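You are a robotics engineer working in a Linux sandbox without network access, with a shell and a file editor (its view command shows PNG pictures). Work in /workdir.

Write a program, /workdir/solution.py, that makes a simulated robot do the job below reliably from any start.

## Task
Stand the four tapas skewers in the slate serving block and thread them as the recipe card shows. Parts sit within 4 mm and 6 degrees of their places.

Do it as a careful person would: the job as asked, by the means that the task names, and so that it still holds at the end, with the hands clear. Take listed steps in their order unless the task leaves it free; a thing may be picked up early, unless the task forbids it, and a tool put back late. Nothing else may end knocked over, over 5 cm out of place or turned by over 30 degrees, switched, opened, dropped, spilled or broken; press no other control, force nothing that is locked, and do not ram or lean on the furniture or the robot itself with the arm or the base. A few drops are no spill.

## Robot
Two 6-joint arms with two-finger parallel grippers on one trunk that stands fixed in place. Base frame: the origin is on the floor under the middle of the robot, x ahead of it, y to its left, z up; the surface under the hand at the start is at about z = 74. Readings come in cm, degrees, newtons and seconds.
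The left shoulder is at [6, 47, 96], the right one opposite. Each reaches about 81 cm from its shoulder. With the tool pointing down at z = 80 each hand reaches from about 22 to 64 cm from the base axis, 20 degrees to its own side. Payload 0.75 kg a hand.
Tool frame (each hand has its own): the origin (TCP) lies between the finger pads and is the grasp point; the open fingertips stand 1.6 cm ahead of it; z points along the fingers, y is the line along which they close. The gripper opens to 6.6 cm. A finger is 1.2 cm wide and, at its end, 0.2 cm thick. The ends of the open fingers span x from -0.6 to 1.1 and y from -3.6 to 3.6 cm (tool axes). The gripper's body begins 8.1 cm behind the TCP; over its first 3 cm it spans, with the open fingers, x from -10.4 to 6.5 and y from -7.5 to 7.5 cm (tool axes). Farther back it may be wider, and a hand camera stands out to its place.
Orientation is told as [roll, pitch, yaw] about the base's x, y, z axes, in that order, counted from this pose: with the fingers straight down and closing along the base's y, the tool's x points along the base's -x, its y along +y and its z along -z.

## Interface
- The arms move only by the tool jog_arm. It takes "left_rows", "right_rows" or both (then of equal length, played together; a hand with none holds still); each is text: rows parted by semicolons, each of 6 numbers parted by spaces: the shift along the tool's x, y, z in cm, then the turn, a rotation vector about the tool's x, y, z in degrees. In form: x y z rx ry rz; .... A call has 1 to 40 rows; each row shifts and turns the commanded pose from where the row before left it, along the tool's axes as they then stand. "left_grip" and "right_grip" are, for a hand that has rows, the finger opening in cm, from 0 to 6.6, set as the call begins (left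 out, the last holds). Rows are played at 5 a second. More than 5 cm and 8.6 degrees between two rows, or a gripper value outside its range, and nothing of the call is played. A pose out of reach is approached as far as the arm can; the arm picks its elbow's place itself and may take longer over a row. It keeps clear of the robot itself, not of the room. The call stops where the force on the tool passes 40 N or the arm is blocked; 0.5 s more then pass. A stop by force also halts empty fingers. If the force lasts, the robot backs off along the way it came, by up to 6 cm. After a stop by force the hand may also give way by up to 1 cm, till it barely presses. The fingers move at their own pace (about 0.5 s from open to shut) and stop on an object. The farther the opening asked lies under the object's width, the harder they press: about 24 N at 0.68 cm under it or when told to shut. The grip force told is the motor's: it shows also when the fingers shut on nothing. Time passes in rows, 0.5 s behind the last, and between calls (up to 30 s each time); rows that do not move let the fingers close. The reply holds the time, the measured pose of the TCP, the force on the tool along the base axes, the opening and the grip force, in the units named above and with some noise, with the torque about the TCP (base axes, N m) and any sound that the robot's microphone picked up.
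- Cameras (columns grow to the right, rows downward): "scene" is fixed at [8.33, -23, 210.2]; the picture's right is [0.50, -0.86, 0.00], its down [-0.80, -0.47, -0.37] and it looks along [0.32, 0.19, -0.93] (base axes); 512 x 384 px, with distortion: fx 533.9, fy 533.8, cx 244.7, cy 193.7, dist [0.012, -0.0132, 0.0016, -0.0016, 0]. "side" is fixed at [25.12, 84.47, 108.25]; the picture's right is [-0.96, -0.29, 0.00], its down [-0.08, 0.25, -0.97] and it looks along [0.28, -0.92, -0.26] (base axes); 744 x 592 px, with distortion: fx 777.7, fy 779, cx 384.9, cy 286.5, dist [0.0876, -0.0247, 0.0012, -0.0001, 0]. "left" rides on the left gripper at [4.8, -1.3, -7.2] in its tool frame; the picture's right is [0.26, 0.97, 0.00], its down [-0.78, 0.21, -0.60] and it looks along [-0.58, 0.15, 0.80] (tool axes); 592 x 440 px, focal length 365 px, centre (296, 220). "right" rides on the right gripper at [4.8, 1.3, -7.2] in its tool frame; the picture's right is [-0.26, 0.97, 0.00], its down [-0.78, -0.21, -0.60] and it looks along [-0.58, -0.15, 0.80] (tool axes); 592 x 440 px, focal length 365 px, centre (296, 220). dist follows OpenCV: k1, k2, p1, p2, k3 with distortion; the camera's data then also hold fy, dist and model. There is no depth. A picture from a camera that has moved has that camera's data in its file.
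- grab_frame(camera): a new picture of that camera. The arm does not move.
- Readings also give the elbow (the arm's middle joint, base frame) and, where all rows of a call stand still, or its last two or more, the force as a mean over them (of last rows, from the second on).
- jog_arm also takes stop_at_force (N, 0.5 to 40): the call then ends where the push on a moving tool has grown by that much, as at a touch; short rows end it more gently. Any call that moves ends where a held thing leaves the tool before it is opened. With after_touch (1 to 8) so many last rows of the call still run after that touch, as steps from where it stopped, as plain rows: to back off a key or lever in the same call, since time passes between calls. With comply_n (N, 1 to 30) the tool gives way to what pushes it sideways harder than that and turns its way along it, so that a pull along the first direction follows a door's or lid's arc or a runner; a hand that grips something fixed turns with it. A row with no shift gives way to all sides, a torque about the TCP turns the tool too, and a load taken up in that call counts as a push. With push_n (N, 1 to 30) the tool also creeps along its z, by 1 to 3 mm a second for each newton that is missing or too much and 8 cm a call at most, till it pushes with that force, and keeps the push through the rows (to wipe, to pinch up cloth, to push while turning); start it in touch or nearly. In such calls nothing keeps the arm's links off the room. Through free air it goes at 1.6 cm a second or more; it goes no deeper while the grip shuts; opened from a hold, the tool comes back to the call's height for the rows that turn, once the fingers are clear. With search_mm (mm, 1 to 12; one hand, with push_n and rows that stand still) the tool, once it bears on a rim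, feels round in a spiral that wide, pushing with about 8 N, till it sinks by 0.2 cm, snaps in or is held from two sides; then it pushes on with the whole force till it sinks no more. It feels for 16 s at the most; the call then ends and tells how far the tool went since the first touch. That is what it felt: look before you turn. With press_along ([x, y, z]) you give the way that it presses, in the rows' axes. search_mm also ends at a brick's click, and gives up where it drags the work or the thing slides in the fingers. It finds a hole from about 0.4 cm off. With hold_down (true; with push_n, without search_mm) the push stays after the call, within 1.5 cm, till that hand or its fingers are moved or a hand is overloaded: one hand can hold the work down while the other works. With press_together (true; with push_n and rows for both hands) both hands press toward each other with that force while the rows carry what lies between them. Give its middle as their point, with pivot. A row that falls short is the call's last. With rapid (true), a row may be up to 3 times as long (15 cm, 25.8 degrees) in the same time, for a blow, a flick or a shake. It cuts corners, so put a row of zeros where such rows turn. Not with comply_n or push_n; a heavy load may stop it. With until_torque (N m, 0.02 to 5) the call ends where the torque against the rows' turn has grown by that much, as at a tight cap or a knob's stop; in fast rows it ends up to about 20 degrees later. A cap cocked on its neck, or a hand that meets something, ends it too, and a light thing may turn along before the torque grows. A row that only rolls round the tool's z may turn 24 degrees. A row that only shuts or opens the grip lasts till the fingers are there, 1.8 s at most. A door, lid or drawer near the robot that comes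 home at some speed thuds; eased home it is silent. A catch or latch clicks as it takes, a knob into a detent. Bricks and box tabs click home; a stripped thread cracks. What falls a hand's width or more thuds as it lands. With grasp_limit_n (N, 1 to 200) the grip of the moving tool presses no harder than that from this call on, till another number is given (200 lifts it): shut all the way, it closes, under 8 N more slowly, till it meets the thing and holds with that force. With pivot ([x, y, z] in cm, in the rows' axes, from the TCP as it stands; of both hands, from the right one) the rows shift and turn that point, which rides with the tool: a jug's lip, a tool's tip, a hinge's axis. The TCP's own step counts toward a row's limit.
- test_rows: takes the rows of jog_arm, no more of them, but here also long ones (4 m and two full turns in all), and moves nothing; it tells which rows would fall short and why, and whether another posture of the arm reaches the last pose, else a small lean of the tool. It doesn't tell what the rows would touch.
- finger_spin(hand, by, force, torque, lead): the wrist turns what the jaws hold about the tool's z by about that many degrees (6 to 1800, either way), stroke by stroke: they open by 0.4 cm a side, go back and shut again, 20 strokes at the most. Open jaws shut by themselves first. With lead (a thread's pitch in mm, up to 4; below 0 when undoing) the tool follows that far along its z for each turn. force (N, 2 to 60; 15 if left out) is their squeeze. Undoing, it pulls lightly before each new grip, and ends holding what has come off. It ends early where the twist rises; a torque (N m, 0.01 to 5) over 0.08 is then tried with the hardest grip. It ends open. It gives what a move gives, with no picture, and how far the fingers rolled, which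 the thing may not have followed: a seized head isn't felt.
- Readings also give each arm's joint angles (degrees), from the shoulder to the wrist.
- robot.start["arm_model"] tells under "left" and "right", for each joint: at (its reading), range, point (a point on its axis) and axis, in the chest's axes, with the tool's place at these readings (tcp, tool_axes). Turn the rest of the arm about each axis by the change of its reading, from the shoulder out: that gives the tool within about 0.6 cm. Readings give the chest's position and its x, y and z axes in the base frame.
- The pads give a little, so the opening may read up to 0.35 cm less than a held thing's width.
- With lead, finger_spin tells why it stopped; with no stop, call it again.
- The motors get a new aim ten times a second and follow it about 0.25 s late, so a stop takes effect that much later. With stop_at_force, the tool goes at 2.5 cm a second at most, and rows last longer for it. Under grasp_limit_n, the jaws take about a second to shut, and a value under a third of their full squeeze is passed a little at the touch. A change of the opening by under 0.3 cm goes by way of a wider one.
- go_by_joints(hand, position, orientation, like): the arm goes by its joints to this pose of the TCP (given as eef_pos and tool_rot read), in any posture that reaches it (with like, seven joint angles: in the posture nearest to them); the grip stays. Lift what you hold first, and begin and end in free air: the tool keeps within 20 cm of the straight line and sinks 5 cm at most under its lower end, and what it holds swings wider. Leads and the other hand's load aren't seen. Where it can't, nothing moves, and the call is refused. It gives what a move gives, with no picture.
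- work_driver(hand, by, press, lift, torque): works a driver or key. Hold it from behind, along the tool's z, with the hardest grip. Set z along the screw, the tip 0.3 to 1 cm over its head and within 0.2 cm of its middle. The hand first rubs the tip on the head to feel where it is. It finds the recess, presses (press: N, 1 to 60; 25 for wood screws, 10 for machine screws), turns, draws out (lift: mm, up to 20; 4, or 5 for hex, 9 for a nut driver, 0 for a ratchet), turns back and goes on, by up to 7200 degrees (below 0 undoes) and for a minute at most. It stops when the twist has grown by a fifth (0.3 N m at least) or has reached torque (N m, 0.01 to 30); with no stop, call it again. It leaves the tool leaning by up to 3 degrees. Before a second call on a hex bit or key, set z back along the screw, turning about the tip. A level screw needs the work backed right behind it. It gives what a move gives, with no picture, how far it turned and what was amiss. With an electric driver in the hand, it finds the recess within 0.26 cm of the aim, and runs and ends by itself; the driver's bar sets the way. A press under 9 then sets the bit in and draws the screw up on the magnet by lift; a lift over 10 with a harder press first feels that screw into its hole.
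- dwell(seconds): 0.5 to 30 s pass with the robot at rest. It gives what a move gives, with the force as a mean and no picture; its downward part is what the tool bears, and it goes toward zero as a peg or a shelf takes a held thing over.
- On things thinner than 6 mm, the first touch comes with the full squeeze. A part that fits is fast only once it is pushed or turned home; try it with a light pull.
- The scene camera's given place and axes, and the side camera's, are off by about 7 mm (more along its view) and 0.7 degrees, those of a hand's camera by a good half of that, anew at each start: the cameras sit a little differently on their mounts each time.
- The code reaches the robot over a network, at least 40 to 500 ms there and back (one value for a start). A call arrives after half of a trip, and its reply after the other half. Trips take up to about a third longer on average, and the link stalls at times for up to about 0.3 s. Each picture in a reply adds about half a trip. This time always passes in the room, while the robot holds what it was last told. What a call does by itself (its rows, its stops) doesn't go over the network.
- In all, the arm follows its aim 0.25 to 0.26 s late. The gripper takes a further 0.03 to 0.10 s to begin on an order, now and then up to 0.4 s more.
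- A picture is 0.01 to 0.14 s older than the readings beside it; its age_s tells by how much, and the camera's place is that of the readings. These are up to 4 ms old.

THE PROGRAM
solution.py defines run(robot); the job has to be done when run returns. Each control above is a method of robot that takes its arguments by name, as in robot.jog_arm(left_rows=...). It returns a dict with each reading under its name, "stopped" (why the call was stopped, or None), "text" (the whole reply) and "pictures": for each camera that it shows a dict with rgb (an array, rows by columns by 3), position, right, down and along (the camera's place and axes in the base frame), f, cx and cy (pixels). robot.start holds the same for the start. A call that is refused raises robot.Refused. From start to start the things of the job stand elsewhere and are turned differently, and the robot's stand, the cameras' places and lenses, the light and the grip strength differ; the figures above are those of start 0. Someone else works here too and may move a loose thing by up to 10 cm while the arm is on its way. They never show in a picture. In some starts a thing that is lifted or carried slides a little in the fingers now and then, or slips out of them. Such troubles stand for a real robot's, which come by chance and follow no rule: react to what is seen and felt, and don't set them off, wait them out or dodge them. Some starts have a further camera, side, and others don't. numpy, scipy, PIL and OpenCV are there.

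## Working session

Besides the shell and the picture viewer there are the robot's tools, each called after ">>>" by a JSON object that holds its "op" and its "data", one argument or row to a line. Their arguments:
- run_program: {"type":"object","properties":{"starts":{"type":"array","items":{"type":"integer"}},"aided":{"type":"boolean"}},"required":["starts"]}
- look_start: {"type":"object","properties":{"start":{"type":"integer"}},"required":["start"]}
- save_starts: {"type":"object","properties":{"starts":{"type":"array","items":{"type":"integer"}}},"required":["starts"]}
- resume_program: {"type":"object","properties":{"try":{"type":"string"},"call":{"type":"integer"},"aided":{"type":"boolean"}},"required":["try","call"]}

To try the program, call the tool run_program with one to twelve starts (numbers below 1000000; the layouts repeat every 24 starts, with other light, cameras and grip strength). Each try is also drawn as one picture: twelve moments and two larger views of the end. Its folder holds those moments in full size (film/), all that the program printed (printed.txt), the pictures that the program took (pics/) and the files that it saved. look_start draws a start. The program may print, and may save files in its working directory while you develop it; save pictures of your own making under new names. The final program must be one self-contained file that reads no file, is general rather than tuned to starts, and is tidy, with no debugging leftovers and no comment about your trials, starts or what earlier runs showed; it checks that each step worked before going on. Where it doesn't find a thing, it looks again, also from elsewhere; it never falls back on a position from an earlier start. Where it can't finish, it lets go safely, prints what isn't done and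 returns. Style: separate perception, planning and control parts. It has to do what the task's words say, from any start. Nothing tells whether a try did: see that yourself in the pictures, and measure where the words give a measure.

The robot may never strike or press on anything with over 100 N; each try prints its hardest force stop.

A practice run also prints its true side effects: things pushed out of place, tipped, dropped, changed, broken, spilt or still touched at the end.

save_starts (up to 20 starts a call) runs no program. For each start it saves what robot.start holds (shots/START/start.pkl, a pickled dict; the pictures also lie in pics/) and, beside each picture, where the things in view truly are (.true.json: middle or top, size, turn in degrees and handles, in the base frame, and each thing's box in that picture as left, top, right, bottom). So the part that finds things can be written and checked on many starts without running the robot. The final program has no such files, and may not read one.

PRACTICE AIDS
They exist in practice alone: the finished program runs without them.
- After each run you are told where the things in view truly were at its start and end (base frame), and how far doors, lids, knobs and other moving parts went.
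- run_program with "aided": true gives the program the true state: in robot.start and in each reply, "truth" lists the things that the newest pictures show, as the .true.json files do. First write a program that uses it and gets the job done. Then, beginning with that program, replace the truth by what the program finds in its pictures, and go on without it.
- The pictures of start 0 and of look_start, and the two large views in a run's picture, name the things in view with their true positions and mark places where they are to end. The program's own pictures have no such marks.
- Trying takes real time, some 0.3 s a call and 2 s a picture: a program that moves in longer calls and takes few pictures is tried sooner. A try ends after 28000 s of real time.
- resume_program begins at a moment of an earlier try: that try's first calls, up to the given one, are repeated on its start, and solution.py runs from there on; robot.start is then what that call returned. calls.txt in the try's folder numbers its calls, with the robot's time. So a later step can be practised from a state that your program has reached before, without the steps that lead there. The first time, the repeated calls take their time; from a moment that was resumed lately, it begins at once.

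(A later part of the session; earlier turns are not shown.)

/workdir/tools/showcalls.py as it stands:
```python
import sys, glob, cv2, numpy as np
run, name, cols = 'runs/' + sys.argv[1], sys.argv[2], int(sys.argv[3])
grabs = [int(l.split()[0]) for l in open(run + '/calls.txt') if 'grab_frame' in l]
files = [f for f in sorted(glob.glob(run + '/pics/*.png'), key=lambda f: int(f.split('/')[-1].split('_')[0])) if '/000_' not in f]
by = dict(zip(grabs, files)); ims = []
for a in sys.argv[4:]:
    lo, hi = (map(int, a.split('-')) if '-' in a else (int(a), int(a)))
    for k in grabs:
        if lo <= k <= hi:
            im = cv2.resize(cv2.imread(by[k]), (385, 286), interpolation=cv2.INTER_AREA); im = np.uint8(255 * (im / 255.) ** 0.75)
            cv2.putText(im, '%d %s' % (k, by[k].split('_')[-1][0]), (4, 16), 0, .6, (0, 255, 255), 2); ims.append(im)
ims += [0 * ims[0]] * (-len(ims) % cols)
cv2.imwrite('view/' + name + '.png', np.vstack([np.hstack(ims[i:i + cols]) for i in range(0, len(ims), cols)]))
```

```bash
cd /workdir && cat src/40_room.py src/42_looks.py src/50_arm.py
```

```text
# =============================================================================
# Planning: reach, clearance and routes
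# =============================================================================

LOWEST_JOINTS = np.radians([-130.0, -55.0, -70.0, -130.0, 10.0, -168.0])
HIGHEST_JOINTS = np.radians([130.0, 69.6, 78.0, 130.0, 122.0, 168.0])
# How readily each joint takes part in a fine move; the fewer joints move, the less their friction spoils it.
MOBILITY = np.array([1.0, 1000.0, 0.04, 0.04, 1.0, 0.0])
SHOULDER_JOINT = np.eye(6)[1]
LONGEST_SPAN = 60.0
AMPLE = 2.5
PALM_POINTS = np.concatenate([body.corners for body in PALM])


def strain(calibration, tools):
    """A cost for each tool pose that grows toward the limits of the arm, and is infinite beyond them."""
    joints, span = calibration.joints_for(tools), calibration.span(tools)
    _, shoulder, _, forearm, pitch, roll = np.moveaxis(np.degrees(joints), -1, 0)
    cost = (excess(span - 56.0, 3.0) + excess(shoulder - 63.0, 4.0) + excess(32.0 - pitch, 10.0)
            + excess(pitch - 108.0, 10.0) + (forearm / 70.0) ** 2 + (roll / 170.0) ** 2)
    brink = excess(span - 59.0, 0.3) + excess(shoulder - 68.3, 0.75)
    within = np.all((joints > LOWEST_JOINTS) & (joints < HIGHEST_JOINTS), -1) & (span < LONGEST_SPAN)
    return np.where(within, cost + brink, np.inf)


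def hand_distance(points, openings):
    """The distance of points, given in the tool's frame, from the hand."""
    folded = points.copy()
    folded[:, 1] = np.abs(folded[:, 1]) - openings / 2
    return np.min([body.distance(folded) for body in FINGER_BODIES] + [body.distance(points) - 0.1 for body in PALM], 0)


class Room:
    """What a hand has to keep clear of: some things, and all that is below a floor."""

    def __init__(self, things, floor=TABLE):
        self.floor = floor
        self.skin = np.concatenate([carry(thing.pose, thing.shape.skin) for thing in things])
        self.tree = KDTree(self.skin)
        self.slabs = [(thing.shape.parts[0], inverse(thing.pose)) for thing in things if thing.name in SLABS]
        self.slabs.append((PEDESTAL, np.eye(4)))

    def above_slabs(self, points):
        return np.min([points[..., 2] - self.floor] + [body.distance(carry(back, points.reshape(-1, 3))).reshape(
            points.shape[:-1]) for body, back in self.slabs], 0)

    def clearance(self, hand, tools, opening, load=None):
        """The gap, up to an ample one, that each tool pose leaves; the load is a thing posed in the tool's frame."""
        openings = np.broadcast_to(opening, len(tools))
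        finger = FINGER + np.multiply.outer(openings / 2, [0.0, 1.0, 0.0])[:, None]
        fingers = np.concatenate([finger, finger * [1.0, -1.0, 1.0]], 1)
        tips = np.where(fingers[..., 2] > 0.0, 4.0, 1.0)
        gaps = np.minimum((self.above_slabs(carry(tools, fingers)) * tips).min(1),
                          self.above_slabs(carry(tools, PALM_POINTS)).min(1) - 0.1)
        for first in range(0, len(tools), 100):
            batch = slice(first, first + 100)
            gaps[batch] = np.minimum(gaps[batch], self.skin_gaps(hand, tools[batch], openings[batch]))
        if load is not None:
            beads = carry(tools @ load.pose, load.shape.beads[:, :3])
            near = self.tree.query(beads, distance_upper_bound=6.0)[0]
            gaps = np.minimum(gaps, (np.minimum(near, self.above_slabs(beads)) - load.shape.beads[:, 3]).min(1))
        return np.minimum(gaps, AMPLE)

    def skin_gaps(self, hand, tools, openings):
        gaps = np.full(len(tools), AMPLE)
        wrists = place(tools) - HAND_LENGTH * tools[:, :3, 2]
        middles = 0.5 * (wrists + place(tools))
        skin = self.skin[np.all((self.skin > middles.min(0) - 16.0) & (self.skin < middles.max(0) + 16.0), 1)]
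        which, point = np.nonzero(np.sum(skin * skin, 1) - 2 * middles @ skin.T < 16.0**2 - np.sum(middles**2, 1)[:, None])
        local = np.einsum("ni,nij->nj", skin[point] - place(tools)[which], axes(tools)[which])
        near = (local[:, 2] < 1.7 + AMPLE) & ((local[:, 2] < -6.8 + AMPLE) | (np.abs(local[:, 0]) < 2.7 + AMPLE))
        np.minimum.at(gaps, which[near], hand_distance(local[near], openings[which[near]]))
        tall = self.skin[self.skin[:, 2] > TABLE + 8.0][::3]
        if len(tall):
            forearms = linkage(hand, backward(hand, tools))[0] - wrists
            offsets = tall - wrists[:, None]
            along = np.clip(np.einsum("mni,mi->mn", offsets, forearms) / FOREARM**2, 0.0, 1.0)
            gaps = np.minimum(gaps, np.linalg.norm(offsets - along[..., None] * forearms[:, None], axis=2).min(1) - 4.5)
        return gaps


def raised(hand, tool, height):
    """A tool pose lifted to a height, and drawn toward the shoulder as far as that takes."""
    tool = shifted(tool, max(0.0, height - place(tool)[2]) * UP)
    wrist = wrist_offset(hand, tool)
    beyond = np.linalg.norm(wrist[:2]) - np.sqrt((LONGEST_SPAN - 1.5) ** 2 - wrist[2] ** 2)
    return shifted(tool, -max(0.0, beyond) * unit(wrist * [1.0, 1.0, 0.0]))


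def straight(calibration, start, end, step):
    """Joint readings along the straight way between two tool poses, about a step apart."""
    distance, angle = gap(start, end)
    count = int(np.ceil(max(distance, 30.0 * angle, 1e-3) / step))
    return calibration.joints_for(between(start, end, np.arange(1, count + 1) / count))


def swing(calibration, start, end, step):
    """Joint readings that change evenly between two tool poses."""
    first, last = calibration.joints_for(start), calibration.joints_for(end)
    count = int(np.ceil(max(gap(start, end)[0], 30.0 * np.abs(last - first).max(), 1e-3) / step))
    return np.linspace(first, last, count + 1)[1:]


def creeping(calibration, joints, point, target):
    """Joint readings near others that have a point of the tool at a target; the shoulder sees to the height."""
    for _ in range(2):
        probes = carry(calibration.tool(joints + 1e-4 * np.eye(7, 6, -1)), point[None])[:, 0]
        slopes = (probes[1:] - probes[0]) / 1e-4
        weighted = MOBILITY[:, None] * slopes
        joints = joints + weighted @ np.linalg.solve(slopes.T @ weighted, target - probes[0])
    return joints


def sinking(calibration, joints, point, height):
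    """Joint readings to which the shoulder alone leads, with a point of the tool at a height."""
    for _ in range(2):
        here, lower = carry(calibration.tool(joints + np.outer([0.0, 1e-4], SHOULDER_JOINT)), point[None])[:, 0, 2]
        joints = joints + SHOULDER_JOINT * 1e-4 * (height - here) / (lower - here)
    return joints


def route(calibration, room, start, goal, opening, load=None):
    """Joint readings on a way to a goal that passes over whatever lies between; None if there is none."""
    hand, best = calibration.hand, (np.inf, None)
    for height in (0.0, 83.0, 88.0, 93.0, 97.0, 102.0, 108.0):
        over = [raised(hand, tool, height) if place(tool)[2] < height else tool for tool in (start, goal)]
        joints = np.concatenate([straight(calibration, start, over[0], 1.0), swing(calibration, *over, 1.0),
                                 straight(calibration, over[1], goal, 1.0)])
        tools = calibration.tool(joints)
        gaps = room.clearance(hand, tools, opening, load)
        gone = np.linalg.norm(place(tools)[:, None] - [place(start), place(goal)], axis=2)
        lack = np.max(np.minimum(AMPLE - 0.3, np.min(0.8 * gaps[[0, -1]] + 0.1 * gone, 1)) - gaps)
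        if np.all((joints > LOWEST_JOINTS - 0.05) & (joints < HIGHEST_JOINTS + 0.05)) and lack < best[0]:
            best = (lack, joints if gaps.min() >= min(0.0, gaps[0] - 0.1) else None)
        if best[0] <= 0.0:
            break
    return best[1]


# =============================================================================
# Planning: where to look from
# =============================================================================

def lookouts(calibration, room, random):
    """Random tool poses high over the table from which the hand's camera looks down."""
    side = np.sign(SHOULDER[calibration.hand][1])
    joints = np.radians(random.uniform([-35, -25, -55, -45, 45, -160], [70, 55, 45, 45, 115, 160], (9000, 6)))
    tools = calibration.tool(joints * [-side, 1, 1, 1, 1, 1])
    x, y, z = place(tools).T
    tools = tools[(x > 24.0) & (x < 72.0) & (side * y > -14.0) & (side * y < 62.0) & (z > 93.0) & (z < 108.0)
                  & ((tools @ calibration.mount())[:, 2, 2] < -0.62) & (tools[:, 2, 2] < -0.6)]
    tools = tools[np.isfinite(strain(calibration, tools))]
    return tools[room.clearance(calibration.hand, shifted(tools, -2.0 * UP), WIDEST) >= AMPLE]


def prospects(calibration, tools, points, opening=WIDEST, load=None):
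    """For each tool pose and point, how well the camera would see it: 0 if not at all, else its pixels to the cm."""
    lens, mount = calibration.lens, calibration.mount()
    local = carry(inverse(tools @ mount), points)
    seen = lens.within(lens.pixels(local), 15.0)
    for body, pose in finger_bodies(np.eye(4), opening) + (load.bodies() if load else []):
        camera = inverse(pose) @ mount
        seen[seen] = ~body.cuts(place(camera), carry(camera, local[seen]), 0.2)
    return seen * lens.focal[0] / np.linalg.norm(local, axis=-1)


def in_order(calibration, tools, start):
    """Tool poses ordered so that each is near the one before."""
    joints, left, ordered = [calibration.joints_for(tool) for tool in tools], list(range(len(tools))), []
    while left:
        ordered.append(min(left, key=lambda index: np.abs((joints[index] - start) * [2, 2, 2, 1, 1, 1]).max()))
        start = joints[ordered[-1]]
        left.remove(ordered[-1])
    return [tools[index] for index in ordered]


def calibration_poses(calibration, room, block, random, count=8):
    """Tool poses that show the block from postures as unlike each other as can be."""
    tools = lookouts(calibration, room, random)
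    seen = prospects(calibration, tools, carry(block.pose, block.shape.skin[::6]))
    merit = np.mean(np.minimum(seen, 11.0), 1)
    tools = tools[merit >= min(0.8 * merit.max(), np.sort(merit)[-5 * count])]
    joints = calibration.joints_for(tools) * [2.0, 2.0, 1.5, 1.5, 1.5, 0.8]
    chosen = [int(np.argmin(np.linalg.norm(joints - joints.mean(0), axis=1)))]
    while len(chosen) < count:
        chosen.append(int(np.linalg.norm(joints[:, None] - joints[chosen], axis=2).min(1).argmax()))
    return list(tools[chosen])


def worth(calibration, tools, points):
    """From 0 to 1 for each tool pose and point: whether the camera would see it steeply and from near."""
    steep = unit(place(tools @ calibration.mount())[:, None] - points)[..., 2]
    return np.clip(prospects(calibration, tools, points) / 4.0 - 1.5, 0.0, 1.0) * np.clip(4.0 * steep - 2.0, 0.0, 1.0)


def covering_poses(calibrations, room, points, wanted, random):
    """For each hand, tool poses that between them show each point as often as is wanted."""
    options = {hand: lookouts(calibrations[hand], room, random) for hand in HANDS}
    worths = np.concatenate([worth(calibrations[hand], options[hand], points) for hand in HANDS])
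    eyes = np.concatenate([place(options[hand] @ calibrations[hand].mount()) for hand in HANDS])
    options, chosen = [(hand, tool) for hand in HANDS for tool in options[hand]], {hand: [] for hand in HANDS}
    while True:
        gains = np.minimum(worths, wanted).sum(1)
        best = gains.argmax()
        if gains[best] < max(0.3, 0.025 * len(points)):
            return chosen
        chosen[options[best][0]].append(options[best][1])
        wanted = np.maximum(wanted - worths[best], 0.0)
        worths[np.linalg.norm(eyes - eyes[best], axis=1) < 8.0] = 0.0


def vantage(calibration, room, tool, points, opening, load, apart_from, random):
    """A free tool pose near another that shows some points well, and from other sides than some eyes do."""
    offsets = random.uniform([-6.0, -6.0, 0.0], [6.0, 6.0, 7.0], (500, 3)) - 3.0 * tool[:3, 2] * [1.0, 1.0, 0.0]
    turns = random.normal(0.0, 0.16, (500, 3))
    tools = frame(place(tool) + offsets, turn(turns) @ axes(tool))
    merit = (np.minimum(prospects(calibration, tools, points, opening, load), 22.0).mean(1) / 4.0
             - 0.3 * strain(calibration, tools) - 0.08 * np.linalg.norm(offsets, axis=1) - np.linalg.norm(turns, axis=1))
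    sights = unit(place(tools @ calibration.mount()) - points.mean(0))
    if len(apart_from):
        parallax = np.linalg.norm(sights[:, None] - unit(np.array(apart_from) - points.mean(0)), axis=2).min(1)
        merit += 6.0 * np.minimum(parallax, 0.45)
    best = np.argsort(-merit)[:min(80, np.isfinite(merit).sum())]
    if len(best):
        best = best[room.clearance(calibration.hand, tools[best], opening, load) > 1.6]
    return tools[best[0]] if len(best) else None


def spots_around(spot, radius):
    spots = GRID[::5, ::5][on_worktop(GRID[::5, ::5])] + (TABLE + 1.0) * UP
    return spots[np.linalg.norm((spots - spot)[:, :2], axis=1) < radius]


# =============================================================================
# Control: one arm
# =============================================================================

GRIP_FORCE = 20.0


class Setback(Exception):
    """A step did not go as planned; the things have to be looked at again."""


class Rethink(Exception):
    """A thing lies or sits otherwise than a move was planned for; the move has to be planned anew."""


class Arm:
    """Moves an arm to true tool poses, leading each joint by what it sags and what its friction holds back."""

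    SAG = np.radians([0.0, 1.5, 0.75, 0.0, 0.1, 0.0])
    FRICTION = np.radians([0.2, 0.2, 0.5, 0.15, 0.3, 0.22])
    LOADED_FRICTION = np.radians([0.0, 0.85, 0.05, 0.0, 0.0, 0.0])
    SLACK, CREEPING_SLACK = np.radians(0.04), np.radians([0.03, 0.1, 0.08, 0.08, 0.08, 0.08])

    def __init__(self, robot, hand):
        self.robot, self.hand = robot, hand
        self.read(robot.start)
        mount = inverse(forward(hand, self.joints)) @ camera_pose(robot.start["pictures"][hand])
        self.calibration = Calibration(hand, mount, View(robot.start["pictures"][hand]))
        self.load, self.way_out, self.parked = None, None, False
        self.sense = np.zeros(6)
        self.surplus = np.zeros((2, 6))
        self.command = self.joints - self.lag(self.joints, self.sense)

    def read(self, reply):
        self.joints = backward(self.hand, pose_from_reading(reply[self.hand + "_eef_pos"], reply[self.hand + "_tool_rot"]))
        self.opening = min(reply[self.hand + "_grip_width"], WIDEST)

    def call(self, control, **arguments):
        """Has the robot make a move. Returns whether it played all of it."""
        try:
            reply = control(**arguments)
        except self.robot.Refused as refusal:
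            raise Setback(f"the {self.hand} arm refused a move: {refusal}") from refusal
        self.read(reply)
        self.parked = False
        cut_short = reply["stopped"] or "out of reach" in reply["text"]
        if cut_short:
            self.command = self.joints - self.lag(self.joints, self.sense)
        if reply["stopped"]:
            raise Setback(f"the {self.hand} arm was stopped: {reply['stopped']}")
        return not cut_short

    @property
    def tool(self):
        return self.calibration.tool(self.joints)

    def lag(self, joints, sense):
        """By how much joints rest beyond their commands, after moving in a sense from -1 to 1."""
        load = gravity_load(self.hand, joints)
        learnt = 0.5 * ((1 - sense) * self.surplus[0] + (1 + sense) * self.surplus[1])
        return self.SAG * load - (self.FRICTION + self.LOADED_FRICTION * np.abs(load)) * sense + learnt

    def jump(self, tool):
        """Goes to a pose in free air by the robot's own way, which also ties the command to a known pose."""
        joints = self.calibration.joints_for(tool)
        asked = forward(self.hand, joints)
        self.sense = np.sign(joints - self.joints)
        self.call(self.robot.go_by_joints, hand=self.hand, position=place(asked).tolist(),
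                  orientation=reading_angles(asked).tolist())
        self.command = joints

    def rows_to(self, commands):
        """The rows of jog_arm that lead through joint commands, none of them too long."""
        rows = []
        for command in commands:
            distance, angle = gap(forward(self.hand, self.command), forward(self.hand, command))
            count = int(max(distance / 4.6, angle / np.radians(7.8))) + 1
            poses = forward(self.hand, np.linspace(self.command, command, count + 1))
            steps = twist_of(inverse(poses[:-1]) @ poses[1:])
            rows += [[*step[3:], *np.degrees(step[:3])] for step in steps]
            self.command = command
        return rows

    def play(self, rows, **options):
        """Plays rows of jog_arm. Returns whether the arm could reach them all."""
        lines = [" ".join(f"{value:.5f}" for value in row) for row in rows]
        return all(self.call(self.robot.jog_arm, **{self.hand + "_rows": "; ".join(lines[first:first + 40])}, **options)
                   for first in range(0, len(lines), 40))

    def follow(self, path, rest=2, free=True, slack=SLACK, **options):
        """Passes through joint readings, one a row. In free air, what is left over at the end is learnt."""
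        commands, before = [], self.joints
        for joints in path:
            self.sense = np.clip(self.sense + (joints - before) / slack, -1.0, 1.0)
            commands.append(joints - self.lag(joints, self.sense))
            before = joints
        reached = self.play(self.rows_to(commands) + [[0.0] * 6] * rest, **options)
        distance, angle = gap(forward(self.hand, self.joints), forward(self.hand, path[-1]))
        if distance > 3.5 or angle > np.radians(7.0):
            self.command = self.joints - self.lag(self.joints, self.sense)
            raise Setback(f"the {self.hand} arm fell short of its way")
        if free and reached:
            share = np.array([1 - self.sense, 1 + self.sense]) / (1 + self.sense**2)
            self.surplus = np.clip(self.surplus + share * (self.joints - path[-1]), -0.015, 0.015)

    def travel(self, path, **options):
        """Follows a finely spaced route at travelling speed, starting and ending gently."""
        count = len(path)
        rows = int(count / 3.0) + 3
        progress = np.cumsum(np.minimum(np.minimum(np.arange(1, rows + 1), np.arange(rows, 0, -1)), 3.0))
        self.follow(path[np.maximum(np.round(progress / progress[-1] * count).astype(int) - 1, 0)], **options)

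    def glide(self, tool, step=1.0, **options):
        self.follow(straight(self.calibration, self.tool, tool, step), **options)

    def locate(self, point, joints=None):
        """Where a point of the tool is, or would be at other joint readings."""
        return carry(self.calibration.tool(self.joints if joints is None else joints), point[None])[0]

    def creep(self, joints, free=True):
        """Goes a short way, with the joints that need not move resting in the middle of their friction."""
        rows = 1 + int(gap(self.tool, self.calibration.tool(joints))[0] / 0.5)
        self.sense = np.zeros(6)
        self.follow(np.linspace(self.joints, joints, rows + 1)[1:], free=free, slack=self.CREEPING_SLACK)

    def sink(self, point, height, free=True):
        """Takes a point of the tool to a height by the shoulder alone, whose arc is steep and does not waver."""
        self.creep(sinking(self.calibration, self.joints, point, height), free)

    def aim(self, point, target):
        """Sets the other joints so that sinking will take a point of the tool to a target, keeping above it.

        The higher the point has drifted, the less is gained by going on, since a long way down spoils the aim.
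        """
        for _ in range(8):
            miss = np.linalg.norm(self.locate(point, sinking(self.calibration, self.joints, point, target[2])) - target)
            if miss < 0.05 + 0.15 * max(self.locate(point)[2] - target[2] - 1.4, 0.0):
                return
            joints = creeping(self.calibration, self.joints, point, target)
            joints[1] = min(self.joints[1], sinking(self.calibration, joints, point, target[2] + 0.45)[1])
            self.creep(joints)

    def fingers_at(self, opening):
        return {self.hand + "_grip": float(np.clip(opening, 0.0, WIDEST))}

    def wait(self, rows, **options):
        self.play([[0.0] * 6] * rows, **options)

    def grip(self, opening=0.0):
        self.wait(7, grasp_limit_n=GRIP_FORCE, **self.fingers_at(opening))

    def release(self, width):
        self.load = None
        self.wait(4, **self.fingers_at(width + RELEASE + 0.1))

    def holds_load(self):
        return self.load is not None and abs(self.opening - pressed_width(self.load)) < 0.5

    def carrying(self, pose, height=0.0):
        """The tool pose that has the load at a height above a pose."""
        return shifted(pose @ inverse(self.load.pose), height * UP)

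    def look(self):
        picture = self.robot.grab_frame(camera=self.hand)["pictures"][self.hand]
        return self.calibration.view(picture, self.joints, self.opening)
```

```bash
cd /workdir && grep -nE "" runs/034_start96015/notes.txt | sed -n '/^[0-9]*:810 /,$p' | cut -d: -f2- | grep -vE "held|fit |track" | head -70 | cut -c1-170; cat tools/runlib.py; cat tools/_a.py | head -40
```

```text
810  follow 1.08 olive [62.98 23.9  75.2 ] t0 h0 d [-0.02 -0.03 -0.01] 3
810  seated 0.94 manchego [-0.01  0.15  0.01] t1.1 yaw -3.1 3 
810  seated 0.96 onion [-0.03  0.01  0.04] t0.9  3 
810  seated 0.86 skewer [-0.11  0.04 -0.01] t0.8  3 
810  seated 0.86 manchego [ 0.01  0.01 -0.01] t0.6 yaw 5.7 2 
810  seated 0.91 skewer [-0.07  0.04 -0.01] t1.0  2 
810 update 3 views; missing {} stacks [3, 3, 3, 3] blk [59.35  8.1  74.  ] []
810 === left tomato [36.88 -9.5  75.2 ] t0 h0 -> 3 cost 11.7 lean 55 drop 1.5 open 4.4
814  follow 0.95 tomato [36.83 -9.89 75.22] t1 h0 d [-0.05 -0.39  0.02] 2
828  seated 0.91 onion [-0.05  0.02  0.1 ] t0.5  2 
828  tip 0.97 [ 0.01 -0.05  0.13] t0.0 3 
839  enter True 18,29/0.54 -25,-17/0.08 11,0/1.40 4,-0/1.24 -12,-11/1.06 7,-3/1.34 -0,-8/1.21 -1,-6/1.20 -6,4/1.16 -5,1/-1.07 [-1.8, 1.4, 1.5] p28 r-23
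841  home [-0.17  0.09 -0.34] [-1.3, 0.5, 1.4]
845  seated 0.93 tomato [-0.16  0.07 -0.08] t1.6  1 
845 === left olive [62.98 23.9  75.2 ] t0 h0 -> 2 cost 4.0 lean 35 drop 0.0 open 3.6
849  follow 1.06 olive [62.99 23.86 75.2 ] t0 h0 d [ 0.01 -0.05  0.  ] 2
863  seated 0.94 manchego [ 0.07 -0.05  0.03] t0.7 yaw 5.0 2 
863  tip 0.95 [-0.02 -0.02  0.06] t0.3 3 
874  enter True 4,5/0.57 -19,7/0.52 -0,7/0.96 3,-8/0.99 -10,-6/0.89 -4,-13/0.99 1,-5/1.03 -1,10/0.90 -2,10/0.90 -1,2/-1.09 [-2.3, 2.1, 0.6] p48 r-2
877  home [ 0.03 -0.01  0.26] [0.9, -0.9, 1.7]
881  seated 0.87 olive [ 0.17 -0.01  0.07] t0.6  1 
881 === right tomato [ 39.11 -19.    75.22] t1 h0 -> [32.   0.  75.2] cost 8.6 lean 5 drop 0.0 open 4.4
886  follow 1.04 tomato [ 39.16 -19.04  75.32] t0 h0 d [ 0.04 -0.04  0.1 ] 2
902  follow 1.06 tomato [32.02 -0.03 75.22] t1 h0 d [ 0.02 -0.03  0.02] 1
902 === left tomato [32.02 -0.03 75.22] t1 h0 -> 1 cost 1.6 lean 20 drop 0.0 open 4.4
907  follow 1.01 tomato [32.08  0.04 75.21] t0 h0 d [ 0.06  0.07 -0.01] 2
921  seated 0.97 onion [-0.03  0.    0.1 ] t0.2  3 
921  tip 0.94 [ 0.01 -0.03  0.06] t0.3 3 
930  enter True -3,8/0.34 13,-0/0.51 -29,5/0.67 10,2/0.90 -0,-7/0.89 -0,-7/0.90 -3,1/0.91 -3,-0/-1.02 [-3.7, 3.5, 0.4] p65 r-4
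933  home [-0.1  -0.06  0.14] [0.8, -0.8, 1.4]
937  seated 0.91 tomato [-0.06 -0.07 -0.04] t0.7  1 
937 === left olive [36.68 33.33 75.2 ] t0 h0 -> 0 cost 1.2 lean 5 drop 0.0 open 3.6
941  follow 1.07 olive [36.66 33.33 75.2 ] t0 h0 d [-0.02 -0.    0.  ] 2
955  seated 0.96 manchego [ 0.08 -0.01  0.01] t0.4 yaw -2.4 3 
955  tip 0.96 [0.06 0.05 0.01] t0.3 3 
961  enter True 5,-11/0.39 -23,2/0.98 21,2/1.04 -3,1/0.58 6,3/-0.42 [-5.9, 4.0, -1.4] p81 r-2
965  home [0.05 0.07 0.33] [1.8, -1.2, 1.1]
969  seated 0.89 olive [0.09 0.11 0.15] t1.2  1 
987  seated 0.87 olive [-0.    0.02 -0.05] t1.1  4 
987  seated 0.84 skewer [-0.07 -0.15  0.  ] t0.4  3 
987  seated 0.93 manchego [-0.08  0.05  0.06] t0.5 yaw -1.6 3 
987  seated 0.87 tomato [-0.07  0.12  0.02] t0.8  4 
987  seated 0.85 skewer [-0.03 -0.05 -0.04] t0.6  4 
987  seated 0.87 olive [ 0.03  0.04 -0.  ] t0.3  4 
987  seated 0.91 skewer [-0.11 -0.1  -0.05] t1.1  3 
987  seated 0.93 manchego [-0.07  0.09  0.03] t0.7 yaw 4.7 4 
987  seated 0.89 tomato [-0.12  0.15 -0.04] t2.4  4 
987  seated 0.75 skewer [-0.28  0.16 -0.06] t0.3  4 
987 update 6 views; missing {} stacks [4, 4, 4, 4] blk [59.37  8.04 74.  ] []
987 === reseat 0 olive [53.   14.43 84.  ] t1 h0 left cost 1.0 lean 10 drop 0.0 open 3.6
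994  tip 0.93 [0.   0.18 0.02] t1.0 3 
994  close olive skewer t1.0 off [0.16 0.2  0.  ] 
994 === reseat 1 tomato [57.09 10.18 84.27] t1 h0 left cost 1.4 lean 25 drop 0.0 open 4.4
1000  tip 0.86 [-0.02  0.03  0.01] t0.4 3 
1000  close tomato skewer t0.4 off [ 0.09 -0.04  0.  ] 
1000 === reseat 2 olive [61.73  5.98 83.97] t0 h0 left cost 3.3 lean 40 drop 0.0 open 3.6
1006  tip 0.87 [-0.06  0.11  0.03] t0.5 3 
1006  close olive skewer t0.5 off [0.13 0.09 0.  ] 
1006 === reseat 3 tomato [65.56  2.   84.18] t2 h0 left cost 15.7 lean 52 drop 0.0 open 3.6
1012  tip 0.92 [-0.04  0.03  0.02] t0.5 3 
1012  close tomato skewer t0.5 off [0.12 0.   0.  ] 
1017 END cpu 126 clock 2078
from lib import *
def load(run):
    """calls and the pictures of a recorded run"""
    C=pickle.load(open(run+'/calls.pkl','rb'))
    files=[f for f in sorted(glob.glob(run+'/pics/*.png'),key=lambda f:int(f.split('/')[-1].split('_')[0])) if '/000_' not in f]
    P=[]; last=C[0][2]
    for k,(n,kw,r) in enumerate(C):
        if k==0 or isinstance(r,str): continue
        if 'left_eef_pos' in r: last=r
        if n=='grab_frame':
            c=kw['camera']; P.append(dict(call=k,cam=c,meta=r['pictures'][c],file=files[len(P)] if len(P)<len(files) else None,r=last,truth=r.get('truth')))
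            assert P[-1]['file'] is None or c in P[-1]['file'],(P[-1]['file'],c)
    return C,P
def joints_of(h,r): return backward(h,pose_from_reading(r[h+'_eef_pos'],r[h+'_tool_rot']))
def mkview(cal,p): h=p['cam']; return cal[h].view(picture(p),joints_of(h,p['r']),min(6.6,p['r'][h+'_grip_width']))
def calibrated(run,verbose=True):
    s=int(run.split('start')[1])
    if os.path.exists(run+'/calls.pkl'):
        C,P=load(run); st=C[0][2]; sel={h:[p for p in P if p['cam']==h][1:9] for h in HANDS}
    else:
        st=start(s); P=oldrun(run); sel={h:[p for p in P if p['cam']==h and p['tag'] in ('cal','')][:12] for h in HANDS}
    cal={h:Calibration(h,inverse(pose_from_reading(st[h+'_eef_pos'],st[h+'_tool_rot']))@camera_pose(st['pictures'][h]),View(start(0)['pictures'][h])) for h in HANDS}
    views={h:[mkview(cal,p) for p in sel[h]] for h in HANDS}
    T=truethings(truth(s%24)); b=[x for x in T if x.name=='block'][0]; true=b.pose.copy(); t=time.time()
    q=calibrate(cal,b,views); off=b.pose@inverse(true)
    if verbose:
        print(run,q,'blk err',twist_of(inverse(true)@b.pose),'%.1f s'%(time.time()-t))
        for h in HANDS: e=cal[h].errors; print('  ',np.degrees(e[:6]),np.degrees(e[6:10]),e[10:13],np.degrees(e[13:16]),e[16:])
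    for x in T:
        if x is not b: x.pose=off@x.pose
    return cal,b,T,P,off
def surveyed(run):
    cal,b,T,P,off=calibrated(run,False); V=[]
    for p in P:
        if p['cam'] in HANDS:
            v=mkview(cal,p); o=[h for h in HANDS if h!=p['cam']][0]; v.screens+=arm_bodies(o,joints_of(o,p['r']),6.6); V.append(v)
    p=P[0]; sc=View(picture(p)); sc.screens=[x for h in HANDS for x in arm_bodies(h,joints_of(h,p['r']),6.6)]; sc.wood=table_tone([sc])
    return cal,b,T,V,sc
RUNS=[f'runs/010_start{s}' for s in (1,2,6,11,13,14,15,16,19,21,22,23)]
class Replay:
    def __init__(s,run):
        s.run=run='/workdir/runs/'+run; s.C,s.P=load(run); st=s.C[0][2]; s.by={p['call']:p for p in s.P}
        s.cal={h:Calibration(h,inverse(pose_from_reading(st[h+'_eef_pos'],st[h+'_tool_rot']))@camera_pose(st['pictures'][h]),View(dict(st['pictures'][h],rgb=np.zeros((440,592,3),np.uint8)))) for h in HANDS}
        s.states=sorted(int(f[-8:-4]) for f in glob.glob(run+'/state_*.pkl')); s.table(0)
    def table(s,call):
        n=max([k for k in s.states if k<=call] or s.states[:1]); d=s.state=pickle.load(open(s.run+'/state_%04d.pkl'%n,'rb'))
        for h in HANDS: s.cal[h].errors=d['errors'][h]; s.cal[h].wood=d['wood'][h]
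        t=Table([Thing(*x) for x in d['slabs']]); t.unsure=set(); t.loose=[Thing(*x) for x in d['loose']]; t.stacks=[[Thing(*x) for x in k] for k in d['stacks']]
        return t
    def view(s,call): return mkview(s.cal,s.by[call])
    def pics(s,a,b): return [k for k in s.by if a<=k<=b]
    def show(s,calls,name,cols=3,z=0.7):
        ims=[]
        for k in calls:
            im=cv2.resize(cv2.imread(s.by[k]['file']),(int(592*z),int(440*z)),interpolation=cv2.INTER_AREA); cv2.putText(im,str(k),(4,16),0,.6,(0,255,255),2); ims.append(im)
        grid(ims,name,cols)
def grid(ims,name,cols=3):
    ims=list(ims)+[np.zeros_like(ims[0])]*(-len(ims)%cols)
    cv2.imwrite('/workdir/view/'+name+'.png',np.vstack([np.hstack(ims[i:i+cols]) for i in range(0,len(ims),cols)]))
def commands(C):
    """per jog call: dict(call,hand,cmds (rows x6), q0, q1, t0,t1, force)"""
    cmd={h:None for h in HANDS}; out=[]; last=C[0][2]
    for k,(n,kw,r) in enumerate(C):
        if k==0 or isinstance(r,str) or 'left_eef_pos' not in r: continue
        if n=='go_by_joints': cmd[kw['hand']]=pose_from_reading(kw['position'],kw['orientation'])
        if n=='jog_arm':
            h='left' if 'left_rows' in kw else 'right'
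            if cmd[h] is not None:
                before=backward(h,cmd[h]); P=[]
                for row in kw[h+'_rows'].split(';'):
                    v=np.array(row.split(),float); cmd[h]=cmd[h]@frame(v[:3],turn(np.radians(v[3:]))); P.append(cmd[h])
                out.append(dict(call=k,hand=h,c0=before,cmds=backward(h,np.array(P)),q0=joints_of(h,last),q1=joints_of(h,r),t0=last['clock'],t1=r['clock'],force=r[h+'_force'],stopped=r['stopped'],w=r[h+'_grip_width']))
                if r['stopped']: cmd[h]=None
        last=r
    return out
def views(R,a,b):
    V=[]
    for k in R.pics(a,b):
        p=R.by[k]
        if p['cam'] not in HANDS: continue
        v=R.view(k); o=[h for h in HANDS if h!=p['cam']][0]; v.screens+=arm_bodies(o,joints_of(o,p['r']),6.6); v.k=k; V.append(v)
    return V
from runlib import *
import pickle,glob,sys
def dump(run,a,b):
    R=Replay(run); R.table(a)
    for i in range(a,b):
        n,kw,r=R.C[i]
        if 'right_eef_pos' not in r: print(i,n); continue
        h='right' if 'right_rows' in kw or kw.get('hand')=='right' else 'left'
        q=joints_of(h,r); T=R.cal[h].tool(q)
        print(i,h,np.round(place(T),2),'yhead %.1f'%np.degrees(heading_of(T[:3,1])),'bank %.1f'%np.degrees(np.arcsin(T[2,1])),'tilt %.1f'%np.degrees(np.arccos(-T[2,2])),r[h+'_grip_width'],r[h+'_grip_force'],r[h+'_force'],np.degrees(q).round(),r['stopped'] or '')
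if __name__=='__main__':
  for a,b in ((786,797),(820,832),(860,872)):
    dump('033_start84025',a,b); print()
```

```bash
cd /workdir && python3 tools/showcalls.py 034_start96015 a 3 1001-1012 && cat src/32_fitting.py src/39_table.py && cat dev/trace.py
```

```text
# =============================================================================
# Perception: fitting a thing's pose to pictures
# =============================================================================

Fit = namedtuple("Fit", "pose edges colour")


def leeway(tilt, yaw, sideways, height):
    """How far a pose may be off: turns in degrees and shifts in cm."""
    return np.array([*np.radians([tilt, tilt, yaw]), sideways, sideways, height]) + 1e-4


def best_shift(view, thing, lines, reach):
    """The shift in the picture, up to a reach in pixels, at which an outline fits best."""
    some = slice(None, None, max(1, len(lines.pixels) // 60))
    pixels, normals, outer = lines.pixels[some], lines.normals[some], lines.outer[some]
    depth = np.clip(0.25 * view.scale(place(thing.pose)), 2.0, 5.0) * normals[outer]
    shift, step = np.zeros(2), max(1.0, reach / 10)
    while step >= 0.7:
        steps = np.arange(-(reach // step), reach // step + 1) * step
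        shifts = shift + np.stack(np.meshgrid(steps, steps), -1).reshape(-1, 2)
        at = pixels + shifts[:, None]
        seen = view.within(at)
        contrast = view.contrast(at, normals * max(1.0, step / 2.5))
        merit = np.mean(contrast / (contrast + 2 * FAINTEST_EDGE) * seen, 1)
        if outer.any() and thing.name != "skewer":
            wide = depth * max(1.0, step / 3)
            inside, outside = (likeness(view.tone(at[:, outer] + side * wide), thing.name) for side in (-1, 1))
            merit += 0.6 * np.mean((inside - outside) * seen[:, outer], 1)
        shift, reach, step = shifts[merit.argmax()], step, step / 2
    return shift


def edges_shown(thing, view, lines, shift=(0.0, 0.0)):
    """From 0 to 1 for each point of an outline: whether the picture has an edge there."""
    offsets, strength = view.find_edges(lines.pixels + shift, lines.normals * lines.zooms, 3)
    tolerance = max(1.0, 0.05 * view.scale(place(thing.pose)))
    return np.clip(strength / FAINTEST_EDGE - 1.0, 0.0, 1.0) * np.exp(-0.5 * (offsets / tolerance) ** 2)


def colour_shown(thing, view, lines, shift):
    """From 0 to 1 for each point of an outline: whether the thing's colour lies inside it."""
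    depth = np.clip(0.3 * view.scale(place(thing.pose)), 2.0, 8.0)
    return likeness(view.tone((lines.pixels + shift - depth * lines.normals)[lines.outer]), thing.name)


def agreement(thing, view, bodies=()):
    """The share of a thing's expected edges that a view shows; 0 if too few are in sight."""
    lines = outline(thing.shape, thing.pose, view, bodies)
    return np.mean(edges_shown(thing, view, lines)) if len(lines.points) >= 8 else 0.0


def fit(thing, views, spread, search=0.0, bodies=(), slack=0.03, pivot=None, reaches=(0.25, 0.14, 0.08)):
    """The pose near a thing's believed one that best fits the edges in some views.

    The spread tells how far the belief may be off in the pivot's frame, the search how far to look
    for the thing in each picture and the slack how far each camera may be off, both in cm.
    """
    pivot = frame(place(thing.pose)) if pivot is None else pivot
    relative = inverse(pivot) @ thing.pose
    trial, shifts = Thing(thing.name, thing.pose), {}
    for view in views:
        lines = outline(thing.shape, thing.pose, view, bodies)
        if len(lines.points) >= 10:
            reach = search * view.scale(place(thing.pose))
            shifts[view] = best_shift(view, thing, lines, reach) if search else np.zeros(2)
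    slack = np.broadcast_to(slack, len(views))[[view in shifts for view in views]]
    views = list(shifts)
    if not views:
        return Fit(thing.pose, 0.0, 0.0)
    scales = np.array([view.scale(place(thing.pose)) for view in views])
    spread = np.concatenate([spread, np.repeat(0.4 + slack * scales, 2)])
    values = np.zeros(len(spread))
    for reach in reaches:
        sightings = [sight_edges(view, outline(thing.shape, trial.pose, view, bodies), max(2.0, reach * scale),
                                 shifts[view]) for view, scale in zip(views, scales)]
        if not values.any():
            values[6:] = np.concatenate(list(shifts.values()))

        def residuals(probe):
            pose = pivot @ nudge(probe[:, :6]) @ relative
            return np.concatenate([misses(view, inverse(view.pose) @ pose, sighting)
                                   + probe[:, 6 + 2 * k:8 + 2 * k] @ sighting.normals.T
                                   for k, (view, sighting) in enumerate(zip(views, sightings))], -1)

        weights = np.concatenate([0.3 * sighting.weights for sighting in sightings])
        values = settle(residuals, values, spread, weights, max(0.6, 0.3 * reach * scales.mean()))
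        trial.pose = pivot @ nudge(values[:6]) @ relative
        shifts = dict(zip(views, values[6:].reshape(-1, 2)))
    shown = [(view, outline(thing.shape, trial.pose, view, bodies)) for view in views]
    edges = np.concatenate([edges_shown(trial, view, lines, shifts[view]) for view, lines in shown])
    colour = np.concatenate([colour_shown(trial, view, lines, shifts[view]) for view, lines in shown])
    return Fit(trial.pose, edges.sum() / (len(edges) + 3), colour.sum() / (len(colour) + 1))


# =============================================================================
# Perception: keeping track of everything on the table
# =============================================================================

class Table:
    """What is known of the slabs, of the loose things and of the stack in each of the block's holes."""

    def __init__(self, slabs):
        self.slabs, self.unsure = slabs, set(slabs)
        self.block, self.rack, self.card = (next(slab for slab in slabs if slab.name == name)
                                            for name in ("block", "rack", "card"))
        self.loose, self.held = [], None
        self.stacks = [[] for _ in BLOCK_HOLES]

    def things(self, but=()):
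        return [thing for thing in self.slabs + self.loose + sum(self.stacks, []) if thing not in but]

    def around(self, thing):
        """The bodies that may hide a thing."""
        reach = 12.0 + thing.shape.extent * (thing.name in SLABS)
        return bodies_of([other for other in self.things(but=[thing])
                          if near(other, place(thing.pose), other.shape.extent + reach)])

    def missing(self):
        """How many things of each kind are not accounted for."""
        known = self.things(but=self.unsure) + [self.held] * (self.held is not None)
        return (Counter(sum(RECIPE, ())) + Counter(slab.name for slab in self.slabs)
                - Counter(thing.name for thing in known))

    def open_holes(self):
        """The holes that still lack the lowest unfinished layer."""
        layer = min(len(stack) for stack in self.stacks)
        return [hole for hole, stack in enumerate(self.stacks) if len(stack) == layer < len(RECIPE)]

    def next_on(self, hole):
        """The thing that belongs in a hole next, posed as it will sit there."""
        names = [layer[hole] for layer in RECIPE[:len(self.stacks[hole]) + 1]]
        halves = [COLLAR_TOP] + [SHAPES[name].half[2] for name in names[1:]]
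        height = COLLAR_IN_BLOCK + sum(halves[:-1]) + sum(halves[1:])
        return Thing(names[-1], self.block.pose @ frame((BLOCK_HOLES[hole], 0.0, height)))

    def foreseen(self, layers, but=None):
        """The table as it will be with so many layers done and one thing out of the way."""
        later = copy.copy(self)
        done = sum(RECIPE[:layers], ())
        later.loose = [thing for thing in self.loose if thing.name not in done and thing is not but]
        later.stacks = [[thing for thing in stack if thing is not but] for stack in self.stacks]
        for hole, stack in enumerate(later.stacks):
            while len(stack) < layers:
                stack.append(later.next_on(hole))
        return later

    def take(self, thing):
        for group in [self.loose] + self.stacks:
            if thing in group:
                group.remove(thing)
        self.held = thing

    def put(self, pose, hole):
        self.held.pose, self.held.put_aside = pose, hole is None
        (self.loose if hole is None else self.stacks[hole]).append(self.held)
        self.held = None

    def update(self, views):
        """Checks the known things that the views show, and searches the views for the missing ones."""
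        for slab in self.slabs:
            self.locate(slab, views)
        self.loose = [thing for thing in self.loose if self.confirm(thing, views, self.follow) is not False]
        if self.block not in self.unsure:
            self.check_stacks(views)
        self.loose += find_skewers(views, self.things(), self.missing())
        self.loose += find_pieces(views, self.things(), self.missing())

    def locate(self, slab, views):
        """Fits a slab to the views where it was, or else wherever it has got to."""
        if share_in_sight(slab, views) < 0.5 and slab not in self.unsure:
            return
        others = [other for other in self.slabs if other is not slab and other not in self.unsure]
        best = fit_slab(slab, views, bodies_of(others))
        if best.edges < SLAB_EDGES:
            guesses = [Thing(slab.name, pose) for pose in slab_guesses(views, slab.name, 4, bodies_of(others))]
            least = 0.3 if slab is self.card else 0.6
            fits = [fit_slab(guess, views, bodies_of(others)) for guess in guesses if share_in_sight(guess, views) > least
                    and not any(near(other, place(guess.pose), 5.0) for other in others)]
            best = max([best] + fits, key=lambda found: found.edges)
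        if best.edges < SLAB_EDGES:
            self.unsure.add(slab)
            return
        self.unsure.discard(slab)
        pose = best.pose
        if pose[:3, 0] @ slab.pose[:3, 0] < 0.0:
            pose = pose @ frame(rotation=about(2, np.pi))
        for thing in sum(self.stacks, []) if slab is self.block else ():
            thing.pose = pose @ inverse(slab.pose) @ thing.pose
        slab.pose = pose

    def confirm(self, thing, views, check, least=LIKELY):
        """Whether a check finds a thing at its place; None if the views do not show that place well."""
        bodies = self.around(thing)
        views = [view for view in best_views(views, thing, bodies) if view.scale(place(thing.pose)) > 7.0
                 and len(outline(thing.shape, thing.pose, view, bodies).points) > 15]
        if len(views) < 2:
            return None
        found = check(thing, views, bodies)
        if found.merit > least:
            thing.pose = found.thing.pose
        return bool(found.merit > least)

    def follow(self, thing, views, bodies):
        """The find of a loose thing at or near its believed place."""
        found = fit(thing, views, leeway(3.0, 5.0, 0.5, 0.2), 0.8, bodies)
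        finds = [judge(thing.name, found, views, bodies, self.slabs)] if is_lying(thing) else []
        if thing.name in PIECES:
            finds.append(identify(thing.name, place(thing.pose), views, self.things(but=[thing]), known=True))
        elif not is_lying(thing):
            finds += [fit_seated(guess, views, bodies) for guess in (thing, Thing(thing.name, found.pose))]
        return max(finds, key=merit_of)

    def check_stacks(self, views):
        """Takes from each stack what is no longer on top of it, or adds what has plainly fallen into place."""
        for hole, stack in enumerate(self.stacks):
            while stack and self.confirm(stack[-1], views, fit_seated) is False:
                stack.pop()
            while len(stack) < len(RECIPE):
                expected = self.next_on(hole)
                if not self.missing()[expected.name] or not self.confirm(expected, views, fit_seated, PLAIN):
                    break
                stack.append(expected)
            for part in stack[:-1]:
                if part.name in ("skewer", "manchego"):
                    self.confirm(part, views, fit_seated)


def first_impression(views, choice):
    """The table with its slabs where distant views suggest; the choice is among the likeliest places of the block."""
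    block = Thing("block", slab_guesses(views, "block", choice + 1)[choice])
    return Table([block, find_card(views)] + [Thing(name, pose) for name, count in (("rack", 1), ("board", 2))
                                              for pose in slab_guesses(views, name, count)])


def _trace():
    g = globals(); R = []
    def note(*a): R[0].note(*a)
    def tru(name, at):
        c = [t for t in R[0].truth or [] if SHORT.get(t['name']) == name]
        if not c: return ''
        t = min(c, key=lambda t: np.linalg.norm(np.array(t['centre']) - at)); return 'TRUE %s y%.0f t%.0f' % (t['centre'], t['yaw'], t['tilt'])
    def wrap(owner, name, before=None, after=None):
        f = g[name] if owner is None else getattr(owner, name)
        def w(*a, **k):
            if before: before(*a, **k)
            r = f(*a, **k)
            if after: after(r, *a, **k)
            return r
        if owner is None: g[name] = w
        else: setattr(owner, name, w)
    def show(t): return '%s %s t%.0f h%.0f' % (t.name, place(t.pose), np.degrees(tilt_of(t.pose)), np.degrees(own_heading(t)))
    def state(W):
        n = len(R[0].calls) - 1
        pickle.dump(dict(errors={h: c.errors for h, c in W.calibrations.items()}, wood={h: c.wood for h, c in W.calibrations.items()},
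             slabs=[(t.name, t.pose) for t in W.table.slabs], loose=[(t.name, t.pose) for t in W.table.loose], stacks=[[(t.name, t.pose) for t in s] for s in W.table.stacks],
             loads={h: a.load and (a.load.name, a.load.pose) for h, a in W.arms.items()}), open('state_%04d.pkl' % n, 'wb'))
    WP = []  # hooks_first
    import os
    START = int(os.getcwd().split('start')[-1]) if 'start' in os.getcwd() else -1
    if 'hooks' in g: g['hooks'](START, wrap, note, WP)
    wrap(Workplace, '__init__', after=lambda r, s, *a: WP.append(s))
    wrap(None, 'calibrate', after=lambda r, *a: note('calibrated', r))
    wrap(None, 'next_move', before=lambda *a: state(WP[0]), after=lambda m, *a: note('=== NONE' if m is None else '=== %s %s -> %s cost %.1f lean %.0f drop %.1f open %.1f' % (m.hand, show(m.thing), m.berth.hole if m.berth.hole is not None else place(m.berth.pose), m.cost, np.degrees(tilt_of(m.pick.tool)), m.way.drop, m.pick.opening)))
    wrap(Table, 'update', after=lambda r, s, v: note('update', len(v), 'views; missing', dict(s.missing()), 'stacks', [len(x) for x in s.stacks], 'blk', place(s.block.pose), [show(t) for t in s.loose if is_lying(t)]))
    wrap(Table, 'follow', after=lambda r, s, t, v, b: note(' follow %.2f' % r.merit, show(r.thing), 'd', place(r.thing.pose) - place(t.pose), len(v)))
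    wrap(None, 'fit_seated', after=lambda r, t, v, b: note(' seated %.2f' % r.merit, t.name, place(r.thing.pose) - place(t.pose), 't%.1f' % np.degrees(tilt_of(r.thing.pose)), 'yaw %.1f' % np.degrees(off_square(own_heading(r.thing) - heading_of(WP[0].table.block.pose[:3, 0]))) if t.name == 'manchego' else '', len(v), tru(t.name, place(t.pose))))
    wrap(Reseating, 'size_up', after=lambda r, s: note(' close', s.thing.name, 'skewer t%.1f' % np.degrees(tilt_of(s.skewer.pose)), 'off', place(s.thing.pose) - upright_point(s.skewer, place(s.thing.pose)[2]), 'yaw %.1f' % np.degrees(off_square(own_heading(s.thing) - heading_of(s.table.block.pose[:3, 0]))) if s.thing.name == 'manchego' else ''))
    wrap(Reseating, 'take_hold', after=lambda r, s: note(' holds', place(r), 'w %.2f' % s.arm.opening))
    wrap(Handling, 'track', after=lambda r, s, v: note(' track', show(s.thing)))
    wrap(None, 'fit_held', after=lambda r, l, v: note(' held %.2f' % r.merit, place(r.thing.pose), 'moved %.2f %.1f' % (gap(l.pose, r.thing.pose)[0], np.degrees(gap(l.pose, r.thing.pose)[1])), 'axis', r.thing.pose[:3, 2], 'w %.2f' % v.opening))
    wrap(Handling, 'find_hole', after=lambda r, s, v: note(' hole', r - place(s.berth.pose) + UP, len(v)))
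    wrap(None, 'fit_standing', after=lambda r, t, v, *a: len(a) > 1 and note(' tip %.2f' % r.edges, along_axis(Thing('skewer', r.pose), SKEWER_TIP) - along_axis(t, SKEWER_TIP), 't%.1f' % np.degrees(tilt_of(r.pose)), len(v), tru('skewer', place(t.pose))))
    CR = []
    AIM = []
    def crept(r, s, *a, **k):
        if not AIM: return
        end, m = AIM; Rr = about(2, heading_of(m - SHOULDER[s.hand]))
        CR.append('%.0f,%.0f/%.2f' % (*((s.locate(end, sinking(s.calibration, s.joints, end, m[2] - 0.05)) - m) @ Rr)[:2] * 100, s.locate(end)[2] - m[2]))
    wrap(Arm, 'creep', after=crept)
    def entering(s, m): CR.clear(); AIM[:] = [carry(inverse(s.pointing(m)), m[None])[0], m]
    wrap(Handling, 'enter', before=entering, after=lambda r, s, m: (AIM.clear(), note(' enter', r, *CR, R[0].last.get(s.arm.hand + '_force'), 'p%.0f r%.0f' % tuple(np.degrees(s.arm.joints[[4, 3]])))))
    wrap(Handling, 'slide_home', after=lambda r, s, m, mid: note(' home', place(s.arm.tool) - place(s.pointing(mid - (s.berth.entry - ENTRY - s.way.drop) * UP)), R[0].last.get(s.arm.hand + '_force')))
    wrap(None, 'reseating_move', before=lambda *a: state(WP[0]), after=lambda m, c, t, hole, p: note('=== reseat', hole, show(p), m and '%s cost %.1f lean %.0f drop %.1f open %.1f' % (m.hand, m.cost, np.degrees(tilt_of(m.pick.tool)), m.way.drop, m.pick.opening)))
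    wrap(Reseating, 'set_right', after=lambda r, s: note(' righted True'))
    wrap(None, 'lay_down', before=lambda w, a: note('=== lay down'))
    for E in (Setback, Rethink):
        def init(s, *a, E=E): Exception.__init__(s, *a); note('!!!', E.__name__, *a)
        E.__init__ = init
    g['TROUBLES'] = (Setback,)
    inner = g['run']
    def run(robot):
        R.append(Recorder(robot))
        try: inner(R[0])
        except Exception:
            import traceback; note(traceback.format_exc()); print(traceback.format_exc()[-500:])
        R[0].save(); note('END cpu %.0f clock %.0f' % (time.process_time(), R[0].last.get('clock', 0)))
    g['run'] = run
_trace()
```

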